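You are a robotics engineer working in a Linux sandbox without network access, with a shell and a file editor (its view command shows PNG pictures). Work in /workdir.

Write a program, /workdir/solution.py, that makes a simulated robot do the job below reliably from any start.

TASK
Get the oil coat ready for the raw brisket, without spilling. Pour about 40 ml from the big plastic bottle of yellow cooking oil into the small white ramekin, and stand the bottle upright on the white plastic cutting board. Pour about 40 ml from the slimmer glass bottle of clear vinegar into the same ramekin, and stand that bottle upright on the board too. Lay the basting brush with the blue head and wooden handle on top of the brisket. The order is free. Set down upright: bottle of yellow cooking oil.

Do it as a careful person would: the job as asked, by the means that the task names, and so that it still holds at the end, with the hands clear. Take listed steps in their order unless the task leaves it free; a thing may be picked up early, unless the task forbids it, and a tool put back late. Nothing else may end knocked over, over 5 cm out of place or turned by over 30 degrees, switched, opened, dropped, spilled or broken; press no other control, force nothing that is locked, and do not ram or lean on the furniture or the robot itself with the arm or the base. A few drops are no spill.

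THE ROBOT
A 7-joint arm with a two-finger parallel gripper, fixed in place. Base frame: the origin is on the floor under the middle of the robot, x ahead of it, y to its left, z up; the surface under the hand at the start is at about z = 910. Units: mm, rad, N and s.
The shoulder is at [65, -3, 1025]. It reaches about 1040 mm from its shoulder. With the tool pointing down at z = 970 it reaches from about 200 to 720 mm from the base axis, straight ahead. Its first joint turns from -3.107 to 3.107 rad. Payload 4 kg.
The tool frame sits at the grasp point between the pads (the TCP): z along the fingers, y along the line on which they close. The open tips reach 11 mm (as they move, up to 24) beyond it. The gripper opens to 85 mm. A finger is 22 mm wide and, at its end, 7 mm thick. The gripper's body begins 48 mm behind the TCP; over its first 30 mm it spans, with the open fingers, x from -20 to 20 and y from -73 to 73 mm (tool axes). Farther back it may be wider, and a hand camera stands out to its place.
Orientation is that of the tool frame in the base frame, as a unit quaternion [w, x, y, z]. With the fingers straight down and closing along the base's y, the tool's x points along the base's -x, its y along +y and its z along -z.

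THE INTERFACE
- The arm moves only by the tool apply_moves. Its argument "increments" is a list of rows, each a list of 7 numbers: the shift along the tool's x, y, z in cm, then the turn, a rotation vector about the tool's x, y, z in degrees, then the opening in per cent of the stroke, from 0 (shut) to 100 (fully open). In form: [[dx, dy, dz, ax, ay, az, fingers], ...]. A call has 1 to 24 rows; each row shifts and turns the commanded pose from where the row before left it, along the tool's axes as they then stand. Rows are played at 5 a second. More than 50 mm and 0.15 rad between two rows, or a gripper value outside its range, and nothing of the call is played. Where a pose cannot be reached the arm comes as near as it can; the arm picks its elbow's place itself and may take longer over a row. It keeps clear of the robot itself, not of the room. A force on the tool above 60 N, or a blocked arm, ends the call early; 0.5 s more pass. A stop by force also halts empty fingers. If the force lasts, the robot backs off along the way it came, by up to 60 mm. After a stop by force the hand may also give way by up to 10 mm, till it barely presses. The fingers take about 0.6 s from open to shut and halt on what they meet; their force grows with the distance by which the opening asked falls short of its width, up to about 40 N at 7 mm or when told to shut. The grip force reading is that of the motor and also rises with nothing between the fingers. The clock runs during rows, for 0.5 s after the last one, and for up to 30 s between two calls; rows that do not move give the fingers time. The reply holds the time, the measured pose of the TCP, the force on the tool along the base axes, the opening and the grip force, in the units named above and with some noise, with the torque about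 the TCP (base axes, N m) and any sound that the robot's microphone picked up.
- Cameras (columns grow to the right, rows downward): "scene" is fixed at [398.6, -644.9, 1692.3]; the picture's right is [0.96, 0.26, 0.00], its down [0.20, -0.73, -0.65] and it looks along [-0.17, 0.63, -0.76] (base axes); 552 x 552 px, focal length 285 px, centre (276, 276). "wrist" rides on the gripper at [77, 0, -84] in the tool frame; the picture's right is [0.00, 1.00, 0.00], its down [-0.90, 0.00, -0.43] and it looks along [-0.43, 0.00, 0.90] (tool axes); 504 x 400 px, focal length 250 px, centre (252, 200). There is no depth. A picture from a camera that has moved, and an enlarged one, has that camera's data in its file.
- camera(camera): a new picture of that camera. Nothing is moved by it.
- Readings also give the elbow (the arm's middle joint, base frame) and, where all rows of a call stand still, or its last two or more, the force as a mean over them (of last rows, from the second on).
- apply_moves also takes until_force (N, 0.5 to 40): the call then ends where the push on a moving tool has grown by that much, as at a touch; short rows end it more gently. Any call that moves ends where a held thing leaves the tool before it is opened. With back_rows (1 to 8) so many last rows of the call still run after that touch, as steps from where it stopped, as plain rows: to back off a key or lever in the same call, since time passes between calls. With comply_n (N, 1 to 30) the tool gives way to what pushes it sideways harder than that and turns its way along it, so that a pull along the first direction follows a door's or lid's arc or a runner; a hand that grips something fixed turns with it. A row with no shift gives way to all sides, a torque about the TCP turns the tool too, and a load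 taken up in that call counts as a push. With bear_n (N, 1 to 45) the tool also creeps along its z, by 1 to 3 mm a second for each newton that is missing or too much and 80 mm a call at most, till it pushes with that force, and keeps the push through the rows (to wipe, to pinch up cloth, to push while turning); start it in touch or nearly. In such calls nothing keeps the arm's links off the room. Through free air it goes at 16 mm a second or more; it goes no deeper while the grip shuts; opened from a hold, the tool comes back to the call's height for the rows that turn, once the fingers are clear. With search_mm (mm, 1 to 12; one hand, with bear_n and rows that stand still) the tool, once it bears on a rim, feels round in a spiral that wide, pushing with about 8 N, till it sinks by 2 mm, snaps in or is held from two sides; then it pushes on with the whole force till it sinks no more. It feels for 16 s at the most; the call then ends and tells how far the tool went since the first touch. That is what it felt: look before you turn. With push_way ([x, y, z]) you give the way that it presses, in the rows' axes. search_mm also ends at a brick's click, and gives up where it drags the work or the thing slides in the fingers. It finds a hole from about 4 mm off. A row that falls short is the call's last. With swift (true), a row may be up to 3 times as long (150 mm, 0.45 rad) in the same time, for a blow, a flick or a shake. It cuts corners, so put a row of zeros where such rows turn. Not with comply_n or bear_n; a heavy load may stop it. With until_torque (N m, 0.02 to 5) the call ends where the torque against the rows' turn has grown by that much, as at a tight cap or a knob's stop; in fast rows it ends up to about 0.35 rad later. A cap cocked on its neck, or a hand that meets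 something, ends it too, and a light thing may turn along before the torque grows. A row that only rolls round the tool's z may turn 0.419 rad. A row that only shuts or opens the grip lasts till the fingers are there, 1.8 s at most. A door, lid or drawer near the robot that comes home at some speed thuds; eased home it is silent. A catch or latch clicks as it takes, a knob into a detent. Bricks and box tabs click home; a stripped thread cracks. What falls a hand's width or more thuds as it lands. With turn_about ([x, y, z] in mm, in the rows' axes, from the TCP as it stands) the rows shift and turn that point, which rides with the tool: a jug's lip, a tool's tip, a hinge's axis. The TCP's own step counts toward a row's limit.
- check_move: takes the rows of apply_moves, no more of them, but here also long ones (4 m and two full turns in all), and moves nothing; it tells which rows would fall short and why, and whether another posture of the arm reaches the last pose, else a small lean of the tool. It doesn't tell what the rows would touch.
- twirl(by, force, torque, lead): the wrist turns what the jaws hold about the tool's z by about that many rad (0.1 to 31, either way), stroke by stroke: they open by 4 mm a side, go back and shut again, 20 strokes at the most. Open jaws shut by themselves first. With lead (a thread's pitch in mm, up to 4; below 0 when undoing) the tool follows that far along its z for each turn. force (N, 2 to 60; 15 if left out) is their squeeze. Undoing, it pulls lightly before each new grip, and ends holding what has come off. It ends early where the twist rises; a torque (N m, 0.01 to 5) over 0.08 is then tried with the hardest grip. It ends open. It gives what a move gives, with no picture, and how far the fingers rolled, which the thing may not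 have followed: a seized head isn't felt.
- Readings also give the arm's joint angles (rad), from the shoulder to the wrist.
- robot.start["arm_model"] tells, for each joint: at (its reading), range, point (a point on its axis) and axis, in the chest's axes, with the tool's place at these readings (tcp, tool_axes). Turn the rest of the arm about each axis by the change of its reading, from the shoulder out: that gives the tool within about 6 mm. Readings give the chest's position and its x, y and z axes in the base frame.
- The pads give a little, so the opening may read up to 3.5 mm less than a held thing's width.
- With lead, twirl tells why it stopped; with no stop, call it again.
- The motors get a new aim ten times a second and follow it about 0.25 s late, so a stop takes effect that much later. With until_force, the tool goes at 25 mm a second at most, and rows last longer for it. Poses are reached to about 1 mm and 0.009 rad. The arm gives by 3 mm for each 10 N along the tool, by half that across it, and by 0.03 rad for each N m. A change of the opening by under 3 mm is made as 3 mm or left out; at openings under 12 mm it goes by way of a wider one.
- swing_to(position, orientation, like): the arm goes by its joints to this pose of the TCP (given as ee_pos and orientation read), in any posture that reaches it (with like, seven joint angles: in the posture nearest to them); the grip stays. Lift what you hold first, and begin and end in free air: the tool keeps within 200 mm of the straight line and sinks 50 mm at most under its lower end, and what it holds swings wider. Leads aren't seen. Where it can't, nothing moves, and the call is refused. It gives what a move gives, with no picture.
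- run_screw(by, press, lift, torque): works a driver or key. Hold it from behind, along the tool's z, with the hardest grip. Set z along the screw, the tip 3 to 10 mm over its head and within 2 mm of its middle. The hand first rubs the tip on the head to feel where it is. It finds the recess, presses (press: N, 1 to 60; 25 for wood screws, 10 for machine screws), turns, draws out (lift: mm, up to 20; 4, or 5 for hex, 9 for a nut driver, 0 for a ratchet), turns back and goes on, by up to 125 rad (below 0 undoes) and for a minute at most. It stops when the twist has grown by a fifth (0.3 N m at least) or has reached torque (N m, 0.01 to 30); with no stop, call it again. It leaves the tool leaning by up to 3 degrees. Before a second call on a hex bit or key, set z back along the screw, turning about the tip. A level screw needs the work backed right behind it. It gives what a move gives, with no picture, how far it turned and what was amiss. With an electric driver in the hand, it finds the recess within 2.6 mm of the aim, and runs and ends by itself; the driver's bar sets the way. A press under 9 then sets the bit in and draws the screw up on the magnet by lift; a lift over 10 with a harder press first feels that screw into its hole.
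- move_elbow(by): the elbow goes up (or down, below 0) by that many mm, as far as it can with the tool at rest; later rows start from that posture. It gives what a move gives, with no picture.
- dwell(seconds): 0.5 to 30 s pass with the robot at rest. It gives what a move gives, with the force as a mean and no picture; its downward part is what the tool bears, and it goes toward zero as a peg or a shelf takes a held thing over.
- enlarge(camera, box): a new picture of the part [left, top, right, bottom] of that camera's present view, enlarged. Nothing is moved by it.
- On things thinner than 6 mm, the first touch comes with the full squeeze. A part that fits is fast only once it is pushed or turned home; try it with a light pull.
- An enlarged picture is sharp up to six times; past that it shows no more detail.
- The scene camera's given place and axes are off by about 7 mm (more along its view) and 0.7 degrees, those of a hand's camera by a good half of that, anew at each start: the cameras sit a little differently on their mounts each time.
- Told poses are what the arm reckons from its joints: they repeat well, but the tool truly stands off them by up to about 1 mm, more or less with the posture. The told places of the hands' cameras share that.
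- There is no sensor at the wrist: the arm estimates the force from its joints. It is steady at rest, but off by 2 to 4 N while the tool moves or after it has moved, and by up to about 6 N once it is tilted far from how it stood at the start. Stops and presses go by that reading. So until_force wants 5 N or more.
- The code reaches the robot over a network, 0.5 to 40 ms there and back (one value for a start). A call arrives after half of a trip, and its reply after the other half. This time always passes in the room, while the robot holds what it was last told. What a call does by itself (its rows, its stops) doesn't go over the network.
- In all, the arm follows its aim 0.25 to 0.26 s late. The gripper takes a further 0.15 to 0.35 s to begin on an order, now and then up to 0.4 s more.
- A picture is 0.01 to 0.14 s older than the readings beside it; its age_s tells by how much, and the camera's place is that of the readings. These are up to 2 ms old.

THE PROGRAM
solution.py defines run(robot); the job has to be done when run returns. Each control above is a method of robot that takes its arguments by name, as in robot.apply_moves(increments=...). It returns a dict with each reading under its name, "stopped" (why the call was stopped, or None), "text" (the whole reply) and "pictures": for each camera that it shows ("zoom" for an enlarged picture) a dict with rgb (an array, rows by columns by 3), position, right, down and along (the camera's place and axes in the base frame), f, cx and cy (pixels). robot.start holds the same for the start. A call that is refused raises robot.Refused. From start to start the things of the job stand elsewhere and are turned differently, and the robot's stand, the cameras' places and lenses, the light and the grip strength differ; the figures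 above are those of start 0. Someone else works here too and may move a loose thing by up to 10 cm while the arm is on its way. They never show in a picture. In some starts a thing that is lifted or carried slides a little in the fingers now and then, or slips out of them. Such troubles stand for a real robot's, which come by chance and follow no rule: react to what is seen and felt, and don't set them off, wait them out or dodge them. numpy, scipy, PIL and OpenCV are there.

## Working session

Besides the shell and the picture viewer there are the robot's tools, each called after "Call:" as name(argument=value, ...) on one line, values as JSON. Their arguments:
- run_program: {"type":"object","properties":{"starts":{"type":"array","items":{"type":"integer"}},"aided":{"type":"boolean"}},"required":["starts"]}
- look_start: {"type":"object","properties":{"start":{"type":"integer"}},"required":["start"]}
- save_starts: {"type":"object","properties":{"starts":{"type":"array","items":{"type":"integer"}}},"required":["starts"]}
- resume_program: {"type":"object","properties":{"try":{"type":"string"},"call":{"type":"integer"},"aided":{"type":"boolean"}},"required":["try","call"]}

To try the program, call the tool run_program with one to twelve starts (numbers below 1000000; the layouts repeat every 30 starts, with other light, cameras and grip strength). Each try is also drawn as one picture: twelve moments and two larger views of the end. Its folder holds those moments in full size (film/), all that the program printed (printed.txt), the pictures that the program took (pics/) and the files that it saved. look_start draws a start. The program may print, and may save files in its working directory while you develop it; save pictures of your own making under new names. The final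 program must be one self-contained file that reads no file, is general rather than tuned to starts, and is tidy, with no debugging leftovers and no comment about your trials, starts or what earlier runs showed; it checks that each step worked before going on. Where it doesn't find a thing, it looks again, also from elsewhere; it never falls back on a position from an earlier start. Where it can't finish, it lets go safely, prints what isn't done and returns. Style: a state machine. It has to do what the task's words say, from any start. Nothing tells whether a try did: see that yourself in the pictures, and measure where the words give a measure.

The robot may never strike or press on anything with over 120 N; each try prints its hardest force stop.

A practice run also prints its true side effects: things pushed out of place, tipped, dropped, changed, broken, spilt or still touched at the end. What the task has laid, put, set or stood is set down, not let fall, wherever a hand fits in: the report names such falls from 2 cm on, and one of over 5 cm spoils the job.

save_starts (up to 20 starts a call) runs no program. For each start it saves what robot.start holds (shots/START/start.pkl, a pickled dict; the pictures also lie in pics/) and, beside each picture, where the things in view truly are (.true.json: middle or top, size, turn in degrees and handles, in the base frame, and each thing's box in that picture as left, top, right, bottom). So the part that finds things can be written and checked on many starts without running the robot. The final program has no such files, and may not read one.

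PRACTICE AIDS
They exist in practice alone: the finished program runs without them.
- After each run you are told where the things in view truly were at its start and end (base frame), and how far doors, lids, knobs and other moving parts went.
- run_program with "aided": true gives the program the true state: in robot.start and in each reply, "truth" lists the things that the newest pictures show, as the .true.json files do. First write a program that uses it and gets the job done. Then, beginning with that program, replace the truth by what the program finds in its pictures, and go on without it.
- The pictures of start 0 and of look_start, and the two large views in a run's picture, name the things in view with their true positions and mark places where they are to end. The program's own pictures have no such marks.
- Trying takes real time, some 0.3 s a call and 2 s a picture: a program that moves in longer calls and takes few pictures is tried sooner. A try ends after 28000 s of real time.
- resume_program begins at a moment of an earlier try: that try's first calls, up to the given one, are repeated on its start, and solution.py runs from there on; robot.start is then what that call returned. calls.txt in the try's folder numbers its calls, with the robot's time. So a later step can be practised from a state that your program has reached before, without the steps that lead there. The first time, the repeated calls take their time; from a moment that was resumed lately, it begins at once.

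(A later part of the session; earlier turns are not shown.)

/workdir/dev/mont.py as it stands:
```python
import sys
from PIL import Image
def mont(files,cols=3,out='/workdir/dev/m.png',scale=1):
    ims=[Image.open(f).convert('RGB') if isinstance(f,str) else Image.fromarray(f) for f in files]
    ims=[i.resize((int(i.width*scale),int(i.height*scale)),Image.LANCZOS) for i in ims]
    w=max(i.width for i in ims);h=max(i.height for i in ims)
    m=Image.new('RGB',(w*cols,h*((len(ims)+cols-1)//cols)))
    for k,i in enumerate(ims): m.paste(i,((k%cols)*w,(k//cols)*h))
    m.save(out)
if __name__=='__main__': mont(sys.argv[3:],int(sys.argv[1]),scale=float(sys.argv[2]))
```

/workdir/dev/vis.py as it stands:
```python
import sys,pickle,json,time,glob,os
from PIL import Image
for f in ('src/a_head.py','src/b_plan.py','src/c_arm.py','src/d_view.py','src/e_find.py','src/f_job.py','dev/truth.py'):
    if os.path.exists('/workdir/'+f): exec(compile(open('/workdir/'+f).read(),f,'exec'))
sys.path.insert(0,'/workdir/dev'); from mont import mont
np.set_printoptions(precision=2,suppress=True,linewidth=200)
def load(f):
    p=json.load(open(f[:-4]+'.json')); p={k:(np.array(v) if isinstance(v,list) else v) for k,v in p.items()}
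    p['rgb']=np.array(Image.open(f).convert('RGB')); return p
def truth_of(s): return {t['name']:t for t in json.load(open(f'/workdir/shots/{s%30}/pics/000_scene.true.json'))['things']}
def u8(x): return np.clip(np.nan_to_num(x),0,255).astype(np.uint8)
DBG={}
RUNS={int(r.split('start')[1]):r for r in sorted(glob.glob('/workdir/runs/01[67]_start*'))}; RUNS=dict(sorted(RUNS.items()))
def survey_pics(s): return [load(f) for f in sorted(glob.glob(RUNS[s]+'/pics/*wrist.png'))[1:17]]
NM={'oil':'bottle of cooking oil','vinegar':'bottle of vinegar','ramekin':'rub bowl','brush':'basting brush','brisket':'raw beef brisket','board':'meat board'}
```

```bash
cd /workdir; sed -n 300,600p src/f_job.py; cat dev/log.py
```

```text
    def ease(self, states):
        if self.move(states, step=8, until_force=14):
            raise Trouble("something is in the way at the ramekin")

    def pour(self):
        """Brings the bottle over the ramekin, aims by the wrist camera, pours the dose and tips the bottle back."""
        pour = self.bring_over()
        if self.planner.pour_clearance([pour])[0] < 5:
            pour = self.bring_over([pour.side])
        way_in = pour.way_in()[:1]
        try:
            self.ease(pour.way_in())
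            way_in, view = pour.way_in(), self.look()
            self.check_hold(view)
            rim = self.aim(view, (14, 7, 3, 2), 18) + RAMEKIN_HEIGHT * UP
            pour.target = view.on_plane(view.project(rim), COUNTER + RAMEKIN_HEIGHT) - RAMEKIN_HEIGHT * UP
            self.place_ramekin(pour.target)
            way_in = pour.way_in()
            self.ease(way_in[-1])
            self.dose(pour)
        finally:
            self.move(way_in[::-1], step=20)
        return State.STAND

    def gauge(self, pour, tilt):
        """Tips the bottle to a tilt and looks: the ml in the ramekin or None, and whether the first oil has come."""
        self.arm.play(zip(*poses_of(pour.states(tilt))))
        view, hold = self.look(), pour.hold
        foot = self.aim(view, (5, 2), 12)
        volume = read_volume(view, foot, self.level)
        if volume is not None:
            self.level = volume
        if np.linalg.norm((self.ring_in_hand(view) - hold.ring) * [1, 1, 0.7]) > 9:
            raise Slid(f"the {hold.bottle.name} has moved in the fingers")
        return volume, hold.bottle is OIL and self.level < 8 and oil_shows(view, foot)

    def settled_level(self, pour, tilt):
        """The ml in the ramekin while nothing runs."""
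        volumes = []
        for _ in range(8):
            volume, _ = self.gauge(pour, tilt)
            volumes += [volume] * (volume is not None)
            if len(volumes) == 3:
                self.level = np.median(volumes)
                return self.level
        raise Trouble("the level in the ramekin cannot be read")

    def let_run(self, pour, tilt, goal, running):
        """Tips on in small steps till the level is about to reach the goal or is lost from sight. Gives the last tilt."""
        arm, bottle = self.arm, pour.hold.bottle
        start, pause = self.level, 0
        record = [(arm.time - 1, start), (arm.time, start)]
        while arm.time - record[-1][0] < 2:
            volume, stream = self.gauge(pour, tilt)
            if volume is not None:
                record.append((arm.time, volume))
                self.poured[bottle] = volume - self.base[bottle]
            flow, level = np.polyfit(*(np.array(record[-3:]) - [arm.time, 0]).T, 1)
            if not running and (stream or level > start + 2.5):
                running, pause = True, 2
            seconds_left = (goal - level - self.RUN_ON[0]) / max(flow, 0.5) - self.RUN_ON[1]
            if running and seconds_left < 0.7:
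                time.sleep(max(0.0, seconds_left))
                break
            pause -= 1
            if pause < 0 and volume is not None and flow < 1.0 + (goal - level) / 15:
                tilt += bottle.tilt_steps[running]
                pause = int(running)
            if tilt > bottle.last_tilt:
                raise Trouble(f"no more {bottle.name} comes")
        return tilt

    def dose(self, pour):
        """Pours while watching the level, reads it again at rest, and tops up if need be."""
        bottle = pour.hold.bottle
        tilt = bottle.dry_tilt
        if bottle not in self.base:
            self.base[bottle] = self.settled_level(pour, tilt)
        for attempt in range(4):
            tilt = self.let_run(pour, tilt, self.base[bottle] + DOSE_ML, running=attempt > 0)
            self.arm.play(zip(*poses_of(pour.states(tilt - 5))))
            self.arm.rest(1.0)
            self.poured[bottle] = self.settled_level(pour, tilt - 5) - self.base[bottle]
            if not self.needs_pour(bottle):
                print(f"poured {self.poured[bottle]:.0f} ml of {bottle.name}")
                return
            tilt -= 1.5
        raise Trouble(f"too little {bottle.name} has come")

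    def spots(self, bottle):
        """(cost, foot) of places on the board; best near its ends, off the brush, and leaving room for what is to pour."""
        spots, reach = [], BOARD_SIZE / 2 - bottle.tiers[0][0] - 30
        middle, other = np.array([*self.board[:2], COUNTER + BOARD_THICKNESS]), VINEGAR if bottle is OIL else OIL
        for along, across in product((-1, -0.5, 0, 0.5, 1), (-1, 0, 1)):
            foot = middle + turn(2, self.board[2])[:, :2] @ (reach * [along, across])
            cost = 0.8 * (1 - abs(along)) + 0.2 * abs(across)
            if self.brush is not None and not self.brush_laid:
                cost += max(0, 260 - np.linalg.norm(foot[:2] - self.brush[0][:2])) / 40
            if self.needs_pour(bottle):
                cost += np.linalg.norm(foot - self.ramekin) / 150 + 5 * (np.linalg.norm(foot - self.feet[bottle]) < 40)
            if other in self.feet and self.needs_pour(other):
                with self.room.supposing(bottle.name, foot, bottle.tiers):
                    cost += 60 / max(10, self.planner.grip_clearance(SideHold(other), self.feet[other]).max())
            spots.append((cost, foot))
        return spots

    def touch_down(self, expected):
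        """Lowers the held bottle till it bears on something, which it should do after the expected distance."""
        start = self.arm.aim
        self.arm.shift((10 - expected) * UP, step=5, until_force=14)
        if not self.arm.touch(start[0] - expected * UP, -30 * UP, 10):
            self.arm.line(*start)
            raise Trouble("the bottle did not touch down")

    def follow_hold(self):
        """Notes how the bottle now sits in the fingers, however badly."""
        try:
            self.check_hold()
        except Slid:
            self.in_doubt = True

    def stand(self):
        """Carries the bottle to the board (or else back), sets it down by touch, lets go and sees that it stands."""
        arm, hold, bottle = self.arm, self.hold, self.hold.bottle
        self.attempts["set down"] += 1
        self.follow_hold()
        for spots in [self.spots(bottle), [(0.0, self.feet[bottle])]][self.attempts["set down"] > 2:]:
            foot, route = self.planner.stand_route(arm.state(), hold, spots)
            if route is not None:
                break
        else:
            raise Trouble(f"no room to stand the {bottle.name}")
        arm.glide(route)
        azimuth = route[-1, 3]
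        for _ in range(3):
            before = np.array(hold.upright())
            self.follow_hold()
            self.move(standing(hold, foot + Planner.LIFT * UP, azimuth), step=10)
            if np.abs(hold.upright() - before).max() < 0.04:
                break
        self.touch_down(Planner.LIFT)
        self.let_go()
        self.place_bottle(bottle, foot)
        arm.shift(Planner.RISE * UP, step=8)
        arm.opening = 100.0
        self.move(hold.approach(foot, azimuth)[0], step=15)
        self.place_bottle(bottle, meeting_point([self.sight_bottle(bottle, foot, from_above=True)], foot[2]))
        if bottle is OIL:
            self.faces = azimuth
        return State.SURVEY if self.in_doubt else State.CHOOSE

    def let_go(self):
        opening = 45.0 if self.hold is None else 100 * self.hold.OPEN_GAP / STROKE
        self.hold, self.brush_held, self.attempts["set down"] = None, None, 0
        self.arm.fingers(opening)

    # ------------------------------------------------------------ the brush

    def brush_points(self, along):
        """Points of the held brush in the tool frame, so far along it from its middle."""
        (tcp, axes), brush, support = self.brush_held
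        return ([*brush[:2], support + 6] + along[:, None] * heading(brush[2]) - tcp) @ axes

    def brush_spheres(self):
        points = self.brush_points(np.linspace(-0.5, 0.5, 7) * BRUSH_LENGTH)
        return np.vstack([hand_spheres(20.0), np.column_stack([points, np.full(7, 22.0)])])

    def pick_brush(self):
        """Looks at the brush from just above, pinches its handle and lifts it."""
        arm, planner, (brush, support) = self.arm, self.planner, self.brush
        self.attempts["brush"] += 1
        self.fresh = False
        grip = planner.brush_grip(brush, support, self.board)
        if grip is None:
            raise Trouble("no room to take the brush")
        arm.opening = 100.0
        self.swing(planner.top_joints(*grip)[0], hand_spheres(STROKE))
        chart = Chart([hide_fingers(self.look())], 1.0, brush[:2] - 160, (320, 320))
        seen, score = find_brush(chart, support - COUNTER + 9, brush[2] + np.radians(np.arange(-12, 12.5, 1)))
        if score < 0.15 or np.linalg.norm(seen[:2] - brush[:2]) > 15:
            raise Trouble("the brush does not lie where it was expected")
        spin = turn(2, seen[2] - brush[2])
        tcp, axes = [*seen[:2], 0] + spin @ (grip[0] - [*brush[:2], 0]), spin @ grip[1]
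        arm.opening = 42.0
        arm.line(*planner.hover(tcp, axes, 0.6))
        arm.line(tcp - 12 * axes[:, 2], axes, step=15)
        arm.touch(tcp, (4 if support < COUNTER + 20 else 12) * axes[:, 2], 7)
        support += arm.tcp[2] - tcp[2]
        arm.line(arm.tcp + 2.5 * UP, axes)
        arm.fingers(0)
        if not 7 < arm.gap < 26:
            raise Trouble("the fingers did not close on the brush's handle")
        self.brush_held = arm.aim, seen, support
        arm.shift(15 * UP, step=8)
        arm.line(*planner.hover(*self.brush_held[0]))
        if arm.gap < 7:
            raise Lost("the brush did not come along")
        return State.LAY_BRUSH

    def check_over_brisket(self):
        """Sees that the brisket is below, and follows the brush if it has slid along its handle."""
        arm, view, along = self.arm, self.look(), np.arange(-220.0, 220.0, 2.0)
        if meat_share(view, *self.brisket) < 0.15:
            raise Trouble("the brisket does not lie where it was expected")
        slide = brush_slide(view, arm.tcp + self.brush_points(along) @ arm.axes.T, along)
        if abs(slide) > 25:
            grip, brush, support = self.brush_held
            self.brush_held = grip, brush + slide * heading(brush[2]), support
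            raise Slid("the brush has slid in the fingers")

    def lay_brush(self):
        """Brings the brush over the brisket (or else back), lowers it to just above the meat and lets go."""
        arm, planner, (brisket, top) = self.arm, self.planner, self.brisket
        self.attempts["set down"] += 1
        going_back = self.attempts["set down"] > 3
        lay = self.brush_held[0] if going_back else planner.brush_lay(*self.brush_held, brisket, top + 4, arm.joints)
        if lay is None:
            raise Trouble("no room to lay the brush down")
        tcp, axes = lay
        self.swing(planner.top_joints(tcp, axes)[0], self.brush_spheres())
        if arm.gap < 7:
            raise Lost("the brush has left the fingers")
        if not going_back:
            self.check_over_brisket()
        arm.line(*planner.hover(tcp, axes, 0.4))
        arm.line(tcp - 15 * axes[:, 2], axes)
        arm.touch(tcp, np.zeros(3), 5)
        self.let_go()
        arm.shift(10 * UP)
        arm.line(*planner.hover(tcp, axes))
        arm.fingers(100)
        return State.SURVEY

    # ------------------------------------------------------------ when something goes wrong

    def back_out(self):
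        """Draws the open hand up and back from whatever is between the fingers, as far as there is room."""
        arm, spheres = self.arm, hand_spheres(STROKE)
        for shift in (36 * UP, -BACK_OFF * arm.axes[:, 2], 80 * UP):
            tcp, axes = arm.aim
            shares = np.linspace(0, 1, 9)
            joints = self.kin.inverse(tcp + shares[:, None] * shift, np.array([axes] * 9), np.sign(arm.joints[5]))
            gaps = self.room.clearance(joints, spheres[spheres[:, 2] < -50])
            free = np.logical_and.accumulate(gaps >= min(gaps[0] - 1, 10))
            if free[1]:
                arm.shift(shares[free][-1] * shift, step=12)

    def recover(self):
        """Puts down what is held, clears the hand and looks again."""
        if self.hold is not None or self.brush_held is not None:
            if self.attempts["set down"] >= 5:
                return State.FINISH
            return State.STAND if self.hold is not None else State.LAY_BRUSH
        self.arm.fingers(100)
        self.back_out()
        return State.SURVEY if self.troubles < self.MOST_TROUBLES else State.FINISH

    def finish(self):
        """Leaves nothing in the hand, and tells how far the job has got."""
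        try:
            if self.hold is not None or self.brush_held is not None:
                if self.hold is not None:
                    self.move([*self.arm.state()[:4], *self.hold.upright()], step=10, until_force=14)
                self.arm.shift((COUNTER - self.arm.tcp[2]) * UP, step=3, until_force=10)
                self.let_go()
                self.back_out()
        except (Trouble, self.robot.Refused) as trouble:
            print(f"FINISH: {trouble}")
        work = self.open_work()
        print("Not done: " + "; ".join(work) if work else "The job is done.")


def run(robot):
    Job(robot).run()


# ---- dev logging
import time as _time, pickle as _pickle
_D=[]
np.set_printoptions(precision=1,suppress=True,linewidth=200)
_NM={'oil':'bottle of cooking oil','vinegar':'bottle of vinegar','ramekin':'rub bowl','brush':'basting brush','brisket':'raw beef brisket','board':'meat board'}
_T={}; _K={}; Job.MOST_TROUBLES=6; _J=[]; _F=open('log.txt','w')
def _p(*a): print(*a,file=_F,flush=True)
def _note(truth):
    for t in truth or []:
        c=np.array(t.get('centre',t.get('top')),float); old=_T.get(t['name']); j=_J[0]
        held=j.hold is not None and _NM[j.hold.bottle.name]==t['name'] or (j.brush_held is not None and t['name']==_NM['brush'])
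        if old is not None and t['name'] in _NM.values() and not held and np.linalg.norm(c-old['c'])>3: _p('   TRUTH',t['name'],old['c'],'->',c,'tilt',t.get('tilt'),'at',j.arm.time)
        _T[t['name']]=dict(t,c=c)
def _err(n,p):
    t=_T.get(_NM[n]); return None if t is None or p is None else np.asarray(p)[:2]-t['c'][:2]
def _look(self):
    r=self.robot.camera(camera='wrist'); _note(r.get('truth'))
    _D.append(dict(t=self.arm.time,tcp=self.arm.tcp,axes=self.arm.axes,mount=self.mount,balance=self.balance,state=_K.get('state'),bottle=self.hold and self.hold.bottle.name,ramekin=self.ramekin,truth={n:(t['c'],t.get('yaw'),t.get('tilt')) for n,t in _T.items() if n in _NM.values()})); _pickle.dump(_D,open('looks.pkl','wb'))
    return View(r['pictures']['wrist'],self.mount,self.balance)
Job.look=_look
def _wrap(owner,name,after):
    get=owner.get if isinstance(owner,dict) else lambda n:getattr(owner,n); f=get(name)
    def g(*a,**k):
        t0=_time.process_time(); r=f(*a,**k); after(a,r,round(_time.process_time()-t0,1)); return r
    if isinstance(owner,dict): owner[name]=g
    else: setattr(owner,name,g)
def _state(n):
    f=getattr(Job,n)
    def g(self):
        if not _J: _J.append(self); _note(self.robot.start.get('truth'))
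        _K['state']=n; _p('==',n,self.arm.time,'cpu',round(_time.process_time()))
        try: return f(self)
        except Exception as e: _p('!!',n,repr(e),self.arm.time); raise
    setattr(Job,n,g)
for _n in ('survey','choose','grasp','pour','stand','pick_brush','lay_brush','recover'): _state(_n)
_G=globals(); _r=lambda x:None if x is None else round(float(x),2)
for _n in ('find_board','find_ramekin','find_oil','find_vinegar','find_brush','find_brisket'): _wrap(_G,_n,lambda a,r,t,n=_n:_p('  ',n,r[0],_r(r[1]),'cpu',t))
_wrap(_G,'calibrate',lambda a,r,t:_p('   mount',r[0][:3],np.degrees(r[0][3:])*10,_r(r[3])))
_wrap(_G,'find_ring',lambda a,r,t:a[5]==30 and _p('   ring',None if r[0] is None else a[3].T@(r[0]-a[2]),_r(r[1]),'vs truth',None if r[0] is None or _err(a[1].name,r[0]) is None else a[3].T@np.r_[_err(a[1].name,r[0]),0]))
_wrap(_G,'fit_ramekin',lambda a,r,t:(_K.update(agree=_r(r[1])),len(a[2])>2 and _p('   ramekin',r[0]-a[1],_r(r[1]),'vs truth',_err('ramekin',r[0]))))
_wrap(_G,'read_volume',lambda a,r,t:_p('   t',_J[0].arm.time,'tilt',_r(np.degrees(np.arccos(_J[0].arm.axes[2]@_J[0].hold.axis()))),'ml',_r(r),'peak',_r(np.nanmax(np.r_[0,wall_profile(*a[:2])[1]])),'gap',_J[0].arm.gap,'like',_K.get('like'),'ram',a[1]-_J[0].ramekin,_K['agree']))
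_wrap(Job,'find_things',lambda a,r,t:_p('   errors',*[(n,_err(n,p)) for n,p in (('board',a[0].board),('ramekin',a[0].ramekin),('oil',a[0].feet.get(OIL)),('vinegar',a[0].feet.get(VINEGAR)),('brush',a[0].brush and a[0].brush[0]))],'brisket',a[0].brisket,'laid',a[0].brush_laid,'cpu',t))
def _hold(a,r,t):
    j=a[0]; hold=j.hold; tr=_T.get(_NM[hold.bottle.name]); _K['ring']=r
    if not _K.get('gauge') or np.any(r!=hold.ring): _p('   hold ring',r,'like',_K.get('like'),'upright',np.degrees(hold.upright(r)),'bias',hold.bias,'gap',j.arm.gap,'tilt',_r(np.degrees(np.arccos(min(1,j.arm.axes[2]@hold.axis(r))))),'true',None if tr is None else (j.arm.axes.T@(tr['c']-j.arm.tcp),tr.get('tilt')),'t',j.arm.time)
_wrap(Job,'ring_in_hand',_hold)
_wrap(_G,'ring_likeness',lambda a,r,t:_K.update(like=f'{r[0]:.2f}/{r[1]:.2f}'))
def _gauge(f):
    def g(*a):
        _K['gauge']=True
        try: return f(*a)
        finally: _K['gauge']=False
    return g
Job.gauge=_gauge(Job.gauge)
_wrap(Arm,'fingers',lambda a,r,t:_p('   fingers',a[1],'gap',a[0].gap,'tcp',a[0].tcp,'t',a[0].time))
_wrap(Arm,'swing',lambda a,r,t:_p('   swing',np.round(a[1],2).tolist(),'off',round(np.abs(a[0].joints-a[1]).max(),2),'t',a[0].time))
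_wrap(Arm,'play',lambda a,r,t:r and _p('   touch',a[0].tcp,a[0].force))
_wrap(Planner,'grip',lambda a,r,t:_p('   grip',a[1].bottle.name,np.degrees(a[1].upright()[0]).round(),None if r is None else np.degrees(r).round(),'least',a[4],'cpu',t))
_wrap(Planner,'pour_route',lambda a,r,t:r[0] is not None and _p('   pour az',np.degrees([r[0].azimuth,r[0].pitch]),r[0].side,r[0].height,'gap',a[0].pour_clearance([r[0]]),'legs',len(r[1])-1,'cpu',t))
_wrap(Planner,'stand_route',lambda a,r,t:r[0] is not None and _p('   stand',r[0],np.degrees(r[1][-1,3]).round(),'legs',len(r[1])-1,'cpu',t))
_wrap(Planner,'brush_grip',lambda a,r,t:_p('   brush grip',r and (r[0],np.round(r[1][:,2],2).tolist()),'cpu',t))
_wrap(Planner,'brush_lay',lambda a,r,t:_p('   brush lay',r and (r[0],np.round(r[1][:,2],2).tolist()),'cpu',t))
_wrap(Room,'set_clutter',lambda a,r,t:np.save('clutter.npy',a[1]))
_wrap(_G,'brush_slide',lambda a,r,t:_p('   slide',r,'true',np.round(_J[0].arm.axes.T@(_T[_NM['brush']]['c']-_J[0].arm.tcp)) if _T else None,'held',_J[0].brush_points(np.zeros(1))[0]))
_wrap(_G,'meat_share',lambda a,r,t:_p('   meat',_r(r)))
```

```bash
cd /workdir; cat dev/picat.py dev/t22.py dev/t33.py dev/lg.sh; grep -n "== pour\|!!\|pour az\| ml " runs/030_start309/log.txt | head -60
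```

```text
import sys,glob
def cams(run):
    t=[float(l.split()[1]) for l in open(run+'/calls.txt') if l.split()[-1]=='camera']
    f=sorted(glob.glob(run+'/pics/*.png'),key=lambda f:int(f.split('/')[-1].split('_')[0]))[2:]
    assert len(t)==len(f),(len(t),len(f))
    return list(zip(t,f))
def picat(run,t): return min(cams(run),key=lambda c:abs(c[0]-t))[1]
if __name__=='__main__': print(*[picat(sys.argv[1],float(t)) for t in sys.argv[2:]])
exec(open('/workdir/dev/vis.py').read())
from picat import cams
run=sys.argv[1]; D=pickle.load(open(run+'/looks.pkl','rb')); C=cams(run); last=0.; out=[]
for d,(t,f) in zip(D,C):
    if d['state']=='pour' and abs(d['axes'][2,0])<0.35:
        v=View(load(f),d['mount'],d['balance']); foot,ag=fit_ramekin(v,d['ramekin'],(5,2)); r=read_volume(v,foot,last); last=last if r is None else r
        out.append('%.0f:%s'%(t,'-' if r is None else '%.1f'%r))
print(' '.join(out))
exec(open('/workdir/dev/vis.py').read())
fs=[json.load(open(f))['f'] for f in glob.glob('/workdir/shots/*/pics/000_wrist.json')]; print(min(fs),max(fs))
tg=np.array([500.,0,910])
for b,ps in ((OIL,(0,8)),(VINEGAR,(0,6,15))):
  for p in ps:
    for h in (100,124):
      out=[]
      for piv,lean in ((0,0),(0,10),(5,0),(10,0),(10,10),(15,0),(15,10),(20,10),(-8,0)):
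        hold=SideHold(b); x=hold.ring[0]-lean*0.8; hold.ring=np.array([x,-np.tan(np.radians(lean))*(x+b.hinges[0]),b.grip_short-np.tan(np.radians(piv))*(x+b.hinges[1])])
        pour=Pour(hold,tg,0.,np.radians(p),1,h); tcp,ax=poses_of(pour.states([b.usual_tilt])); tcp,ax=tcp[0],ax[0]
        pic=dict(rgb=np.zeros((400,504,3)),f=max(fs),cx=252,cy=200,position=tcp+ax@[77,0,-84],right=ax@[0,1,0],down=ax@unit([-.9,0,-.43]),along=ax@unit([-.43,0,.9]))
        v=View(pic); w=inner_wall(v,tg,np.ones((400,504),np.float32),np.array([7.3,16.6,26.]))
        out.append('%d/%d:%s'%(piv,lean,np.isfinite(w).sum(1).tolist()))
      print(b.name,p,h,*out)
#!/bin/bash
# compact log: drops finder lines, swings and dosing lines without change
grep -v "find_\|   swing" $1/log.txt | sed 's/array(//g;s/np.float64//g' | awk '/^   t /{k=$6; if(k==last|| (k!="None" && last!="None" && (k-last<0.7&&last-k<0.7))){skip++; next}; last=k; print substr($0,1,130); next} {last="x"; print}' | cut -c1-${2:-190}
32:   pour az [70.  0.] 1 100.0 gap [21.] legs 3 cpu 0.1
42:== pour 85.0 cpu 24
43:   pour az [75.  0.] 1 100.0 gap [21.7] legs 3 cpu 0.1
47:   t 97.2 tilt 86.97 ml None peak 0.11 gap 82.5 like 0.76/0.64 ram [-0.7 -1.9  1.7] 1.0
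48:   t 98.0 tilt 87.15 ml None peak 0.11 gap 82.5 like 0.76/0.64 ram [-0.8 -1.7  1.7] 1.0
49:   t 98.9 tilt 87.15 ml None peak 0.1 gap 82.5 like 0.76/0.64 ram [-0.8 -1.8  1.8] 1.0
50:   t 101.9 tilt 81.99 ml None peak 0.13 gap 82.5 like 0.76/0.64 ram [-0.8 -1.1  1.1] 1.0
51:   t 102.7 tilt 81.99 ml None peak 0.12 gap 82.5 like 0.78/0.66 ram [-0.8 -1.2  1.2] 1.0
52:   t 103.5 tilt 81.99 ml None peak 0.14 gap 82.5 like 0.77/0.66 ram [-0.8 -1.1  1.1] 1.0
53:   t 104.4 tilt 81.99 ml None peak 0.12 gap 82.5 like 0.78/0.66 ram [-0.8 -1.1  1.2] 1.0
54:   t 105.2 tilt 81.99 ml None peak 0.13 gap 82.5 like 0.78/0.67 ram [-0.8 -1.2  1.2] 1.0
55:   t 106.0 tilt 81.99 ml None peak 0.13 gap 82.5 like 0.78/0.66 ram [-0.8 -1.1  1.2] 1.0
56:   t 106.8 tilt 81.99 ml None peak 0.15 gap 82.5 like 0.78/0.66 ram [-0.8 -1.2  1.2] 1.0
57:   t 107.6 tilt 81.99 ml None peak 0.13 gap 82.5 like 0.78/0.66 ram [-0.8 -1.1  1.1] 1.0
58:!! pour Trouble('the level in the ramekin cannot be read') 110.4
99:   pour az [70.  0.] 1 100.0 gap [21.] legs 2 cpu 0.6
109:== pour 218.2 cpu 49
110:   pour az [70.  0.] 1 100.0 gap [21.5] legs 3 cpu 0.5
114:   t 233.6 tilt 87.11 ml None peak 0.13 gap 82.5 like 0.77/0.68 ram [-0.5 -1.4  1.5] 1.0
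115:   t 234.4 tilt 87.11 ml None peak 0.11 gap 82.5 like 0.76/0.67 ram [-0.5 -1.4  1.5] 1.0
116:   t 235.2 tilt 87.11 ml None peak 0.11 gap 82.5 like 0.77/0.67 ram [-0.6 -1.5  1.5] 1.0
117:   t 238.4 tilt 81.79 ml None peak 0.17 gap 82.5 like 0.77/0.67 ram [-0.5 -1.4  1.2] 1.0
118:   t 239.2 tilt 81.79 ml None peak 0.12 gap 82.5 like 0.79/0.72 ram [-0.5 -1.5  1.3] 1.0
119:   t 240.0 tilt 81.79 ml None peak 0.19 gap 82.5 like 0.79/0.72 ram [-0.6 -1.5  1.3] 1.0
120:   t 240.8 tilt 81.79 ml None peak 0.16 gap 82.5 like 0.79/0.72 ram [-0.6 -1.4  1.2] 1.0
121:   t 241.7 tilt 81.79 ml None peak 0.19 gap 82.5 like 0.79/0.72 ram [-0.6 -1.4  1.2] 1.0
122:   t 242.5 tilt 81.79 ml None peak 0.2 gap 82.5 like 0.79/0.72 ram [-0.5 -1.5  1.3] 1.0
123:   t 243.3 tilt 81.79 ml None peak 0.17 gap 82.5 like 0.79/0.72 ram [-0.5 -1.5  1.3] 1.0
124:   t 244.1 tilt 81.79 ml None peak 0.17 gap 82.5 like 0.79/0.72 ram [-0.5 -1.5  1.3] 1.0
125:!! pour Trouble('the level in the ramekin cannot be read') 246.9
166:   pour az [70.  0.] 1 100.0 gap [21.] legs 3 cpu 0.0
176:== pour 364.0 cpu 76
177:   pour az [70.  0.] 1 100.0 gap [21.9] legs 3 cpu 0.1
181:   t 381.6 tilt 86.93 ml 0.0 peak 0.11 gap 81.1 like 0.78/0.66 ram [-0.3 -1.2  1.2] 1.0
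182:   t 382.4 tilt 87.57 ml 0.0 peak 0.1 gap 81.1 like 0.79/0.67 ram [-0.2 -1.3  1.3] 1.0
183:   t 383.2 tilt 88.37 ml 0.0 peak 0.12 gap 81.1 like 0.79/0.68 ram [-0.4 -1.3  1.3] 1.0
184:   t 384.1 tilt 88.74 ml 0.0 peak 0.14 gap 81.1 like 0.79/0.67 ram [-0.4 -1.5  1.3] 1.0
185:   t 384.9 tilt 89.54 ml 0.0 peak 0.14 gap 81.1 like 0.79/0.68 ram [-0.4 -0.9  0.9] 1.0
186:   t 385.7 tilt 90.34 ml 0.0 peak 0.17 gap 81.1 like 0.78/0.66 ram [-0.4 -1.9  1.4] 1.0
187:   t 386.6 tilt 90.71 ml 0.0 peak 0.15 gap 81.1 like 0.78/0.66 ram [-0.3 -1.9  1.5] 1.0
188:   t 387.4 tilt 91.35 ml 0.0 peak 0.19 gap 81.1 like 0.79/0.67 ram [-0.4 -1.9  1.5] 1.0
189:   t 388.2 tilt 92.34 ml 0.0 peak 0.14 gap 81.1 like 0.79/0.68 ram [-0.3 -1.6  1.4] 1.0
190:   t 389.0 tilt 92.86 ml 0.0 peak 0.14 gap 81.1 like 0.78/0.67 ram [-0.5 -1.7  1.6] 1.0
191:   t 389.9 tilt 93.63 ml 0.0 peak 0.15 gap 81.1 like 0.79/0.68 ram [-0.4 -1.7  1.5] 1.0
192:   t 390.7 tilt 94.03 ml 0.0 peak 0.16 gap 81.1 like 0.79/0.68 ram [-0.6 -1.5  1.5] 1.0
193:   t 391.5 tilt 94.82 ml 0.0 peak 0.17 gap 81.1 like 0.79/0.68 ram [-0.5 -1.7  1.5] 1.0
194:   t 392.3 tilt 95.47 ml 0.0 peak 0.17 gap 81.1 like 0.79/0.69 ram [-0.4 -1.9  1.7] 1.0
195:   t 393.2 tilt 96.02 ml 0.0 peak 0.15 gap 81.1 like 0.79/0.69 ram [-0.3 -1.9  1.6] 1.0
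196:   t 394.0 tilt 96.54 ml 0.0 peak 0.16 gap 81.1 like 0.79/0.69 ram [-0.3 -1.7  1.6] 1.0
197:   t 394.8 tilt 97.33 ml 0.0 peak 0.15 gap 81.1 like 0.78/0.66 ram [-0.2 -1.8  1.6] 0.99
198:   t 395.6 tilt 97.41 ml 0.0 peak 0.2 gap 81.1 like 0.78/0.66 ram [-0.4 -1.7  1.7] 0.99
199:   t 396.5 tilt 97.41 ml 11.84 peak 0.66 gap 81.1 like 0.78/0.66 ram [-0.5 -1.6  1.7] 0.99
200:   t 397.3 tilt 97.41 ml 18.24 peak 0.63 gap 81.1 like 0.78/0.66 ram [-0.5 -1.6  1.7] 1.0
201:   t 398.1 tilt 97.41 ml 22.81 peak 0.81 gap 81.1 like 0.78/0.66 ram [-0.4 -1.6  1.7] 0.99
202:   t 399.0 tilt 97.41 ml 27.06 peak 0.77 gap 81.1 like 0.78/0.67 ram [-0.4 -1.6  1.7] 1.0
203:   t 399.8 tilt 97.41 ml 31.86 peak 0.84 gap 81.1 like 0.78/0.67 ram [-0.5 -1.5  1.6] 0.99
204:   t 400.6 tilt 97.41 ml 34.7 peak 0.85 gap 81.1 like 0.79/0.67 ram [-0.4 -1.6  1.7] 0.99
205:   t 404.0 tilt 92.27 ml 39.96 peak 1.0 gap 81.1 like 0.78/0.67 ram [-0.4 -1.7  1.6] 1.0
206:   t 404.8 tilt 92.27 ml 40.0 peak 1.0 gap 81.1 like 0.79/0.68 ram [-0.4 -1.8  1.6] 1.0
207:   t 405.6 tilt 92.27 ml 39.93 peak 1.0 gap 81.1 like 0.79/0.67 ram [-0.4 -1.7  1.5] 1.0
```

```bash
cd /workdir; grep -n "== pour\|!!\|pour az\| ml \|hold ring" runs/030_start321/log.txt | head -90 | cut -c1-200
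```

```text
32:   pour az [105.   4.] 1 112.0 gap [18.4] legs 2 cpu 0.0
41:   hold ring [59.7  0.   3. ] like 0.93/0.91 upright [-0. -0.] bias [0.5 6.1 1.8] gap 82.5 tilt 0.08 true (array([-69.3,  -1. ,   4.5]), 1) t 81.3
42:== pour 81.3 cpu 23
43:   pour az [105.   4.] 1 112.0 gap [17.5] legs 2 cpu 0.0
44:   hold ring [ 47.7 -13.    4.2] like 0.11/0.08 upright [-1.2  9.5] bias [0.5 6.1 1.8] gap 76.6 tilt 55.04 true (array([-80.1,   9.9,   6. ]), 56) t 86.8
45:!! pour Slid("the oil's neck is not where it should be in the hand") 97.4
48:   hold ring [ 41.9 -14.1   5.2] like 0.31/0.29 upright [-2.3 11.1] bias [0.5 6.1 1.8] gap 73.9 tilt 63.33 true (array([-84.9,  12.6,   6.5]), 64) t 97.4
50:   hold ring [35.8 -8.5  2.1] like 0.24/0.34 upright [1.1 7.4] bias [0.5 6.1 1.8] gap 69.3 tilt 5.11 true (array([-93.8,   9. ,   7. ]), 4) t 106.9
51:   hold ring [35.8 -8.5  2.1] like 0.86/0.86 upright [1.1 7.4] bias [0.5 6.1 1.8] gap 69.3 tilt 0.25 true (array([-93.9,   9.3,   6.8]), 2) t 108.8
87:   pour az [105.   4.] 1 112.0 gap [18.6] legs 2 cpu 0.0
97:   hold ring [61.7  0.   3. ] like 0.95/0.94 upright [-0. -0.] bias [-0.7  5.8  4.7] gap 82.5 tilt 0.0 true (array([-68. ,  -0.6,   7.4]), 1) t 204.3
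98:== pour 204.3 cpu 46
99:   pour az [105.   4.] 1 112.0 gap [17.9] legs 2 cpu 0.0
100:   hold ring [60.4 -5.7  1.4] like 0.25/0.22 upright [1.3 3.6] bias [-0.7  5.8  4.7] gap 81.2 tilt 61.04 true (array([-71.1,   3.8,   8.6]), 62) t 211.9
101:   hold ring [60.4 -5.7  1.4] like 0.72/0.68 upright [1.3 3.6] bias [-0.7  5.8  4.7] gap 81.2 tilt 87.51 true (array([-71.1,   3.7,   8.1]), 88) t 218.9
103:   t 220.8 tilt 87.51 ml 0.0 peak 0.2 gap 81.2 like 0.72/0.68 ram [-0.1  0.3 -0.3] 1.0
104:   t 221.9 tilt 87.98 ml 0.0 peak 0.25 gap 81.2 like 0.72/0.69 ram [-0.1  0.3 -0.7] 1.0
105:   t 223.0 tilt 88.45 ml 0.0 peak 0.2 gap 81.2 like 0.73/0.69 ram [-0.1  0.5 -0.8] 1.0
106:   t 224.1 tilt 89.26 ml 0.0 peak 0.19 gap 81.2 like 0.72/0.68 ram [-0.3  0.7 -0.7] 1.0
107:   t 225.2 tilt 89.66 ml 0.0 peak 0.22 gap 81.2 like 0.73/0.70 ram [-0.3  0.7 -0.9] 1.0
108:   t 226.3 tilt 90.65 ml 0.0 peak 0.17 gap 81.2 like 0.72/0.68 ram [-0.3  0.5 -0.9] 1.0
109:   t 227.7 tilt 91.15 ml 0.0 peak 0.23 gap 81.2 like 0.72/0.68 ram [-0.6  0.6 -0.8] 1.0
110:   t 228.8 tilt 91.87 ml 0.0 peak 0.22 gap 81.2 like 0.71/0.68 ram [-0.9  0.8 -1. ] 1.0
111:   t 229.9 tilt 92.62 ml 0.0 peak 0.21 gap 81.2 like 0.71/0.67 ram [-0.8  0.7 -0.9] 1.0
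112:   t 231.0 tilt 93.02 ml 0.0 peak 0.21 gap 81.2 like 0.70/0.66 ram [-0.6  0.5 -1.2] 1.0
113:   t 232.2 tilt 93.6 ml 0.0 peak 0.26 gap 81.2 like 0.71/0.66 ram [-0.8  0.5 -1.5] 1.0
114:   t 233.4 tilt 94.42 ml 0.0 peak 0.27 gap 81.2 like 0.70/0.66 ram [-1.   0.8 -1.1] 1.0
115:   t 234.5 tilt 95.24 ml 0.0 peak 0.18 gap 81.2 like 0.69/0.65 ram [-1.   0.7 -1.3] 1.0
116:   t 235.7 tilt 95.57 ml 0.0 peak 0.2 gap 81.2 like 0.70/0.64 ram [-1.2  0.7 -1.3] 1.0
117:   t 236.8 tilt 96.17 ml 0.0 peak 0.24 gap 81.2 like 0.70/0.65 ram [-1.   0.5 -1.3] 1.0
118:   t 238.1 tilt 96.97 ml 13.77 peak 0.42 gap 81.2 like 0.69/0.64 ram [-1.1  0.8 -1.4] 0.98
119:   t 239.3 tilt 97.03 ml 27.84 peak 0.56 gap 81.2 like 0.68/0.63 ram [-1.   0.7 -1.3] 0.99
120:   t 243.4 tilt 92.14 ml 47.14 peak 0.97 gap 81.2 like 0.68/0.63 ram [-0.8  0.6 -1.1] 1.0
121:   t 244.5 tilt 92.14 ml 47.21 peak 0.98 gap 81.2 like 0.71/0.66 ram [-0.8  0.6 -1. ] 1.0
122:   t 245.6 tilt 92.14 ml 47.18 peak 0.98 gap 81.2 like 0.71/0.66 ram [-0.7  0.5 -1. ] 1.0
124:   hold ring [60.4 -5.7  1.4] like 0.79/0.78 upright [1.3 3.6] bias [-0.7  5.8  4.7] gap 81.2 tilt 65.18 true (array([-71.2,   3.9,   7.9]), 65) t 248.7
126:   hold ring [50.3 -8.5  5.1] like 0.12/0.13 upright [-1.9  6.1] bias [-0.7  5.8  4.7] gap 77.2 tilt 3.99 true (array([-79.5,   5.8,   9.3]), 2) t 257.3
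127:   hold ring [50.3 -8.5  5.1] like 0.93/0.94 upright [-1.9  6.1] bias [-0.7  5.8  4.7] gap 77.2 tilt 0.57 true (array([-79.6,   6.2,   8.9]), 2) t 259.2
133:   pour az [-35.  13.] 1 100.0 gap [29.4] legs 2 cpu 0.0
142:   hold ring [89.2  0.  -2. ] like 0.79/0.79 upright [-0. -0.] bias [0.7 8.1 5.6] gap 65.3 tilt 0.0 true (array([-12.4,  -0.5,   1.2]), 1) t 290.8
143:== pour 290.8 cpu 60
144:   pour az [-35.  13.] 1 100.0 gap [28.9] legs 1 cpu 0.0
145:   hold ring [89.2  0.  -2. ] like 0.77/0.73 upright [-0. -0.] bias [0.7 8.1 5.6] gap 65.3 tilt 51.63 true (array([-11.8,   1.2,   0.6]), 52) t 295.7
146:   hold ring [89.  -5.1  1. ] like 0.59/0.56 upright [-2.   3.3] bias [0.7 8.1 5.6] gap 64.4 tilt 71.12 true (array([-12.1,   1.6,   1.8]), 74) t 300.7
148:   t 303.5 tilt 74.13 ml 46.35 peak 0.99 gap 64.4 like 0.59/0.56 ram [-2.1  2.2  2.2] 0.99
149:   t 304.3 tilt 74.13 ml 46.43 peak 0.99 gap 64.4 like 0.97/0.96 ram [-2.2  2.3  2.3] 0.99
150:   t 305.1 tilt 74.13 ml 46.81 peak 0.99 gap 64.4 like 0.97/0.97 ram [-2.3  2.4  2.4] 0.99
151:   t 305.9 tilt 74.13 ml 46.79 peak 0.99 gap 64.4 like 0.97/0.96 ram [-2.3  2.3  2.3] 1.0
152:   t 306.6 tilt 74.13 ml 46.34 peak 0.99 gap 64.4 like 0.97/0.97 ram [-2.2  2.3  2.3] 0.99
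153:   t 307.4 tilt 75.11 ml 46.92 peak 0.99 gap 64.4 like 0.97/0.96 ram [-2.4  2.5  2.6] 1.0
154:   t 308.2 tilt 75.5 ml 46.84 peak 0.99 gap 64.4 like 0.97/0.96 ram [-2.5  2.6  2.1] 0.98
155:   t 309.1 tilt 76.04 ml 46.63 peak 0.99 gap 64.4 like 0.97/0.96 ram [-2.5  2.5  2. ] 0.98
156:   t 309.9 tilt 76.54 ml 46.49 peak 0.99 gap 64.4 like 0.96/0.96 ram [-2.3  2.6  2.2] 0.98
157:   t 310.7 tilt 77.21 ml 46.4 peak 0.99 gap 64.4 like 0.96/0.96 ram [-2.3  2.2  1.9] 0.99
158:   t 311.5 tilt 77.71 ml 46.56 peak 0.99 gap 64.4 like 0.97/0.96 ram [-2.3  2.6  2. ] 0.98
159:   t 312.2 tilt 78.19 ml 47.03 peak 0.99 gap 64.4 like 0.96/0.95 ram [-2.5  2.4  2.2] 1.0
160:   t 313.0 tilt 78.19 ml 47.47 peak 0.99 gap 64.4 like 0.96/0.96 ram [-2.8  2.6  2.4] 1.0
161:   t 313.8 tilt 78.74 ml 46.55 peak 0.99 gap 64.4 like 0.96/0.96 ram [-2.2  2.3  1.8] 0.99
162:   t 314.6 tilt 79.35 ml 47.41 peak 0.99 gap 64.4 like 0.96/0.96 ram [-2.6  2.7  2. ] 1.0
163:   t 315.4 tilt 79.83 ml 47.08 peak 0.99 gap 64.4 like 0.96/0.94 ram [-2.5  2.7  2. ] 0.98
164:   t 316.1 tilt 80.4 ml 46.66 peak 0.99 gap 64.4 like 0.96/0.94 ram [-2.5  2.9  1.7] 1.0
165:   t 316.9 tilt 80.88 ml 46.98 peak 0.99 gap 64.4 like 0.95/0.94 ram [-2.4  2.7  1.8] 0.99
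166:   t 317.7 tilt 81.54 ml 47.42 peak 0.99 gap 64.4 like 0.95/0.94 ram [-2.5  3.3  2.2] 0.98
167:   t 318.4 tilt 82.1 ml 47.63 peak 0.99 gap 64.4 like 0.95/0.93 ram [-2.9  3.4  2.2] 0.98
168:   t 319.2 tilt 82.26 ml 47.4 peak 0.99 gap 64.4 like 0.94/0.92 ram [-2.5  3.1  2.1] 1.0
169:   t 320.0 tilt 82.89 ml 47.53 peak 0.99 gap 64.4 like 0.94/0.91 ram [-2.7  3.1  2. ] 1.0
170:   t 320.8 tilt 83.37 ml 45.94 peak 1.0 gap 64.4 like 0.93/0.90 ram [-2.3  3.1  1.9] 0.99
171:   t 321.5 tilt 83.95 ml 47.65 peak 1.0 gap 64.4 like 0.93/0.89 ram [-2.6  3.1  1.8] 0.99
172:   t 322.3 tilt 84.6 ml 51.8 peak 1.0 gap 64.4 like 0.92/0.88 ram [-2.5  3.3  2. ] 1.0
173:   t 323.0 tilt 84.52 ml 60.96 peak 1.0 gap 64.4 like 0.92/0.88 ram [-2.9  3.4  2.2] 1.0
174:   t 323.8 tilt 84.52 ml 64.24 peak 1.0 gap 64.4 like 0.92/0.88 ram [-2.8  3.4  2.1] 1.0
175:   t 324.6 tilt 84.52 ml 67.5 peak 1.0 gap 64.4 like 0.92/0.88 ram [-2.9  3.4  2.1] 1.0
176:   t 325.3 tilt 84.52 ml 72.76 peak 1.0 gap 64.4 like 0.92/0.89 ram [-2.8  3.4  2.2] 1.0
177:   t 326.1 tilt 84.52 ml 76.47 peak 0.99 gap 64.4 like 0.92/0.89 ram [-2.9  3.4  2.2] 0.99
178:   t 326.9 tilt 84.52 ml 75.8 peak 0.99 gap 64.4 like 0.92/0.88 ram [-2.8  3.4  2.2] 0.99
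179:   t 327.6 tilt 84.52 ml 77.25 peak 1.0 gap 64.4 like 0.92/0.89 ram [-2.8  3.3  2.1] 1.0
180:   t 328.4 tilt 84.52 ml 79.78 peak 1.0 gap 64.4 like 0.92/0.88 ram [-2.8  3.4  2.1] 1.0
181:   t 329.2 tilt 84.7 ml 81.15 peak 0.99 gap 64.4 like 0.92/0.88 ram [-2.8  3.4  2.2] 1.0
182:   t 330.0 tilt 84.52 ml 81.89 peak 0.99 gap 64.4 like 0.92/0.88 ram [-2.7  3.3  2.1] 1.0
183:   t 330.7 tilt 84.52 ml 82.91 peak 1.0 gap 64.4 like 0.93/0.89 ram [-2.8  3.4  2.2] 0.99
184:   t 331.5 tilt 85.13 ml 84.54 peak 1.0 gap 64.4 like 0.93/0.88 ram [-2.7  3.1  1.6] 1.0
185:   t 334.5 tilt 80.1 ml 84.29 peak 0.95 gap 64.4 like 0.92/0.87 ram [-2.5  2.4  1.9] 1.0
186:   t 335.3 tilt 80.1 ml 84.59 peak 0.96 gap 64.4 like 0.95/0.92 ram [-2.7  2.6  2.1] 1.0
187:   t 336.1 tilt 80.1 ml 84.67 peak 0.95 gap 64.4 like 0.94/0.91 ram [-2.7  2.6  2.1] 1.0
189:   hold ring [89.  -5.1  1. ] like 0.91/0.90 upright [-2.   3.3] bias [0.7 8.1 5.6] gap 64.4 tilt 52.12 true (array([-11.8,   0.6,   1.8]), 55) t 338.9
191:   hold ring [89.  -5.1  1. ] like 0.83/0.85 upright [-2.   3.3] bias [0.7 8.1 5.6] gap 64.0 tilt 0.29 true (array([-13.2,  -0. ,   2.2]), 4) t 347.6
```

```bash
cd /workdir; python3 dev/mont.py 2 1.4 $(python3 dev/picat.py runs/030_start309 97.2 103.5 381.6 405) ; cp dev/m.png dev/m1.png; python3 dev/mont.py 2 1.4 $(python3 dev/picat.py runs/030_start321 235.7 236.8 238.1 239.3)
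```

```text
(no output)
```

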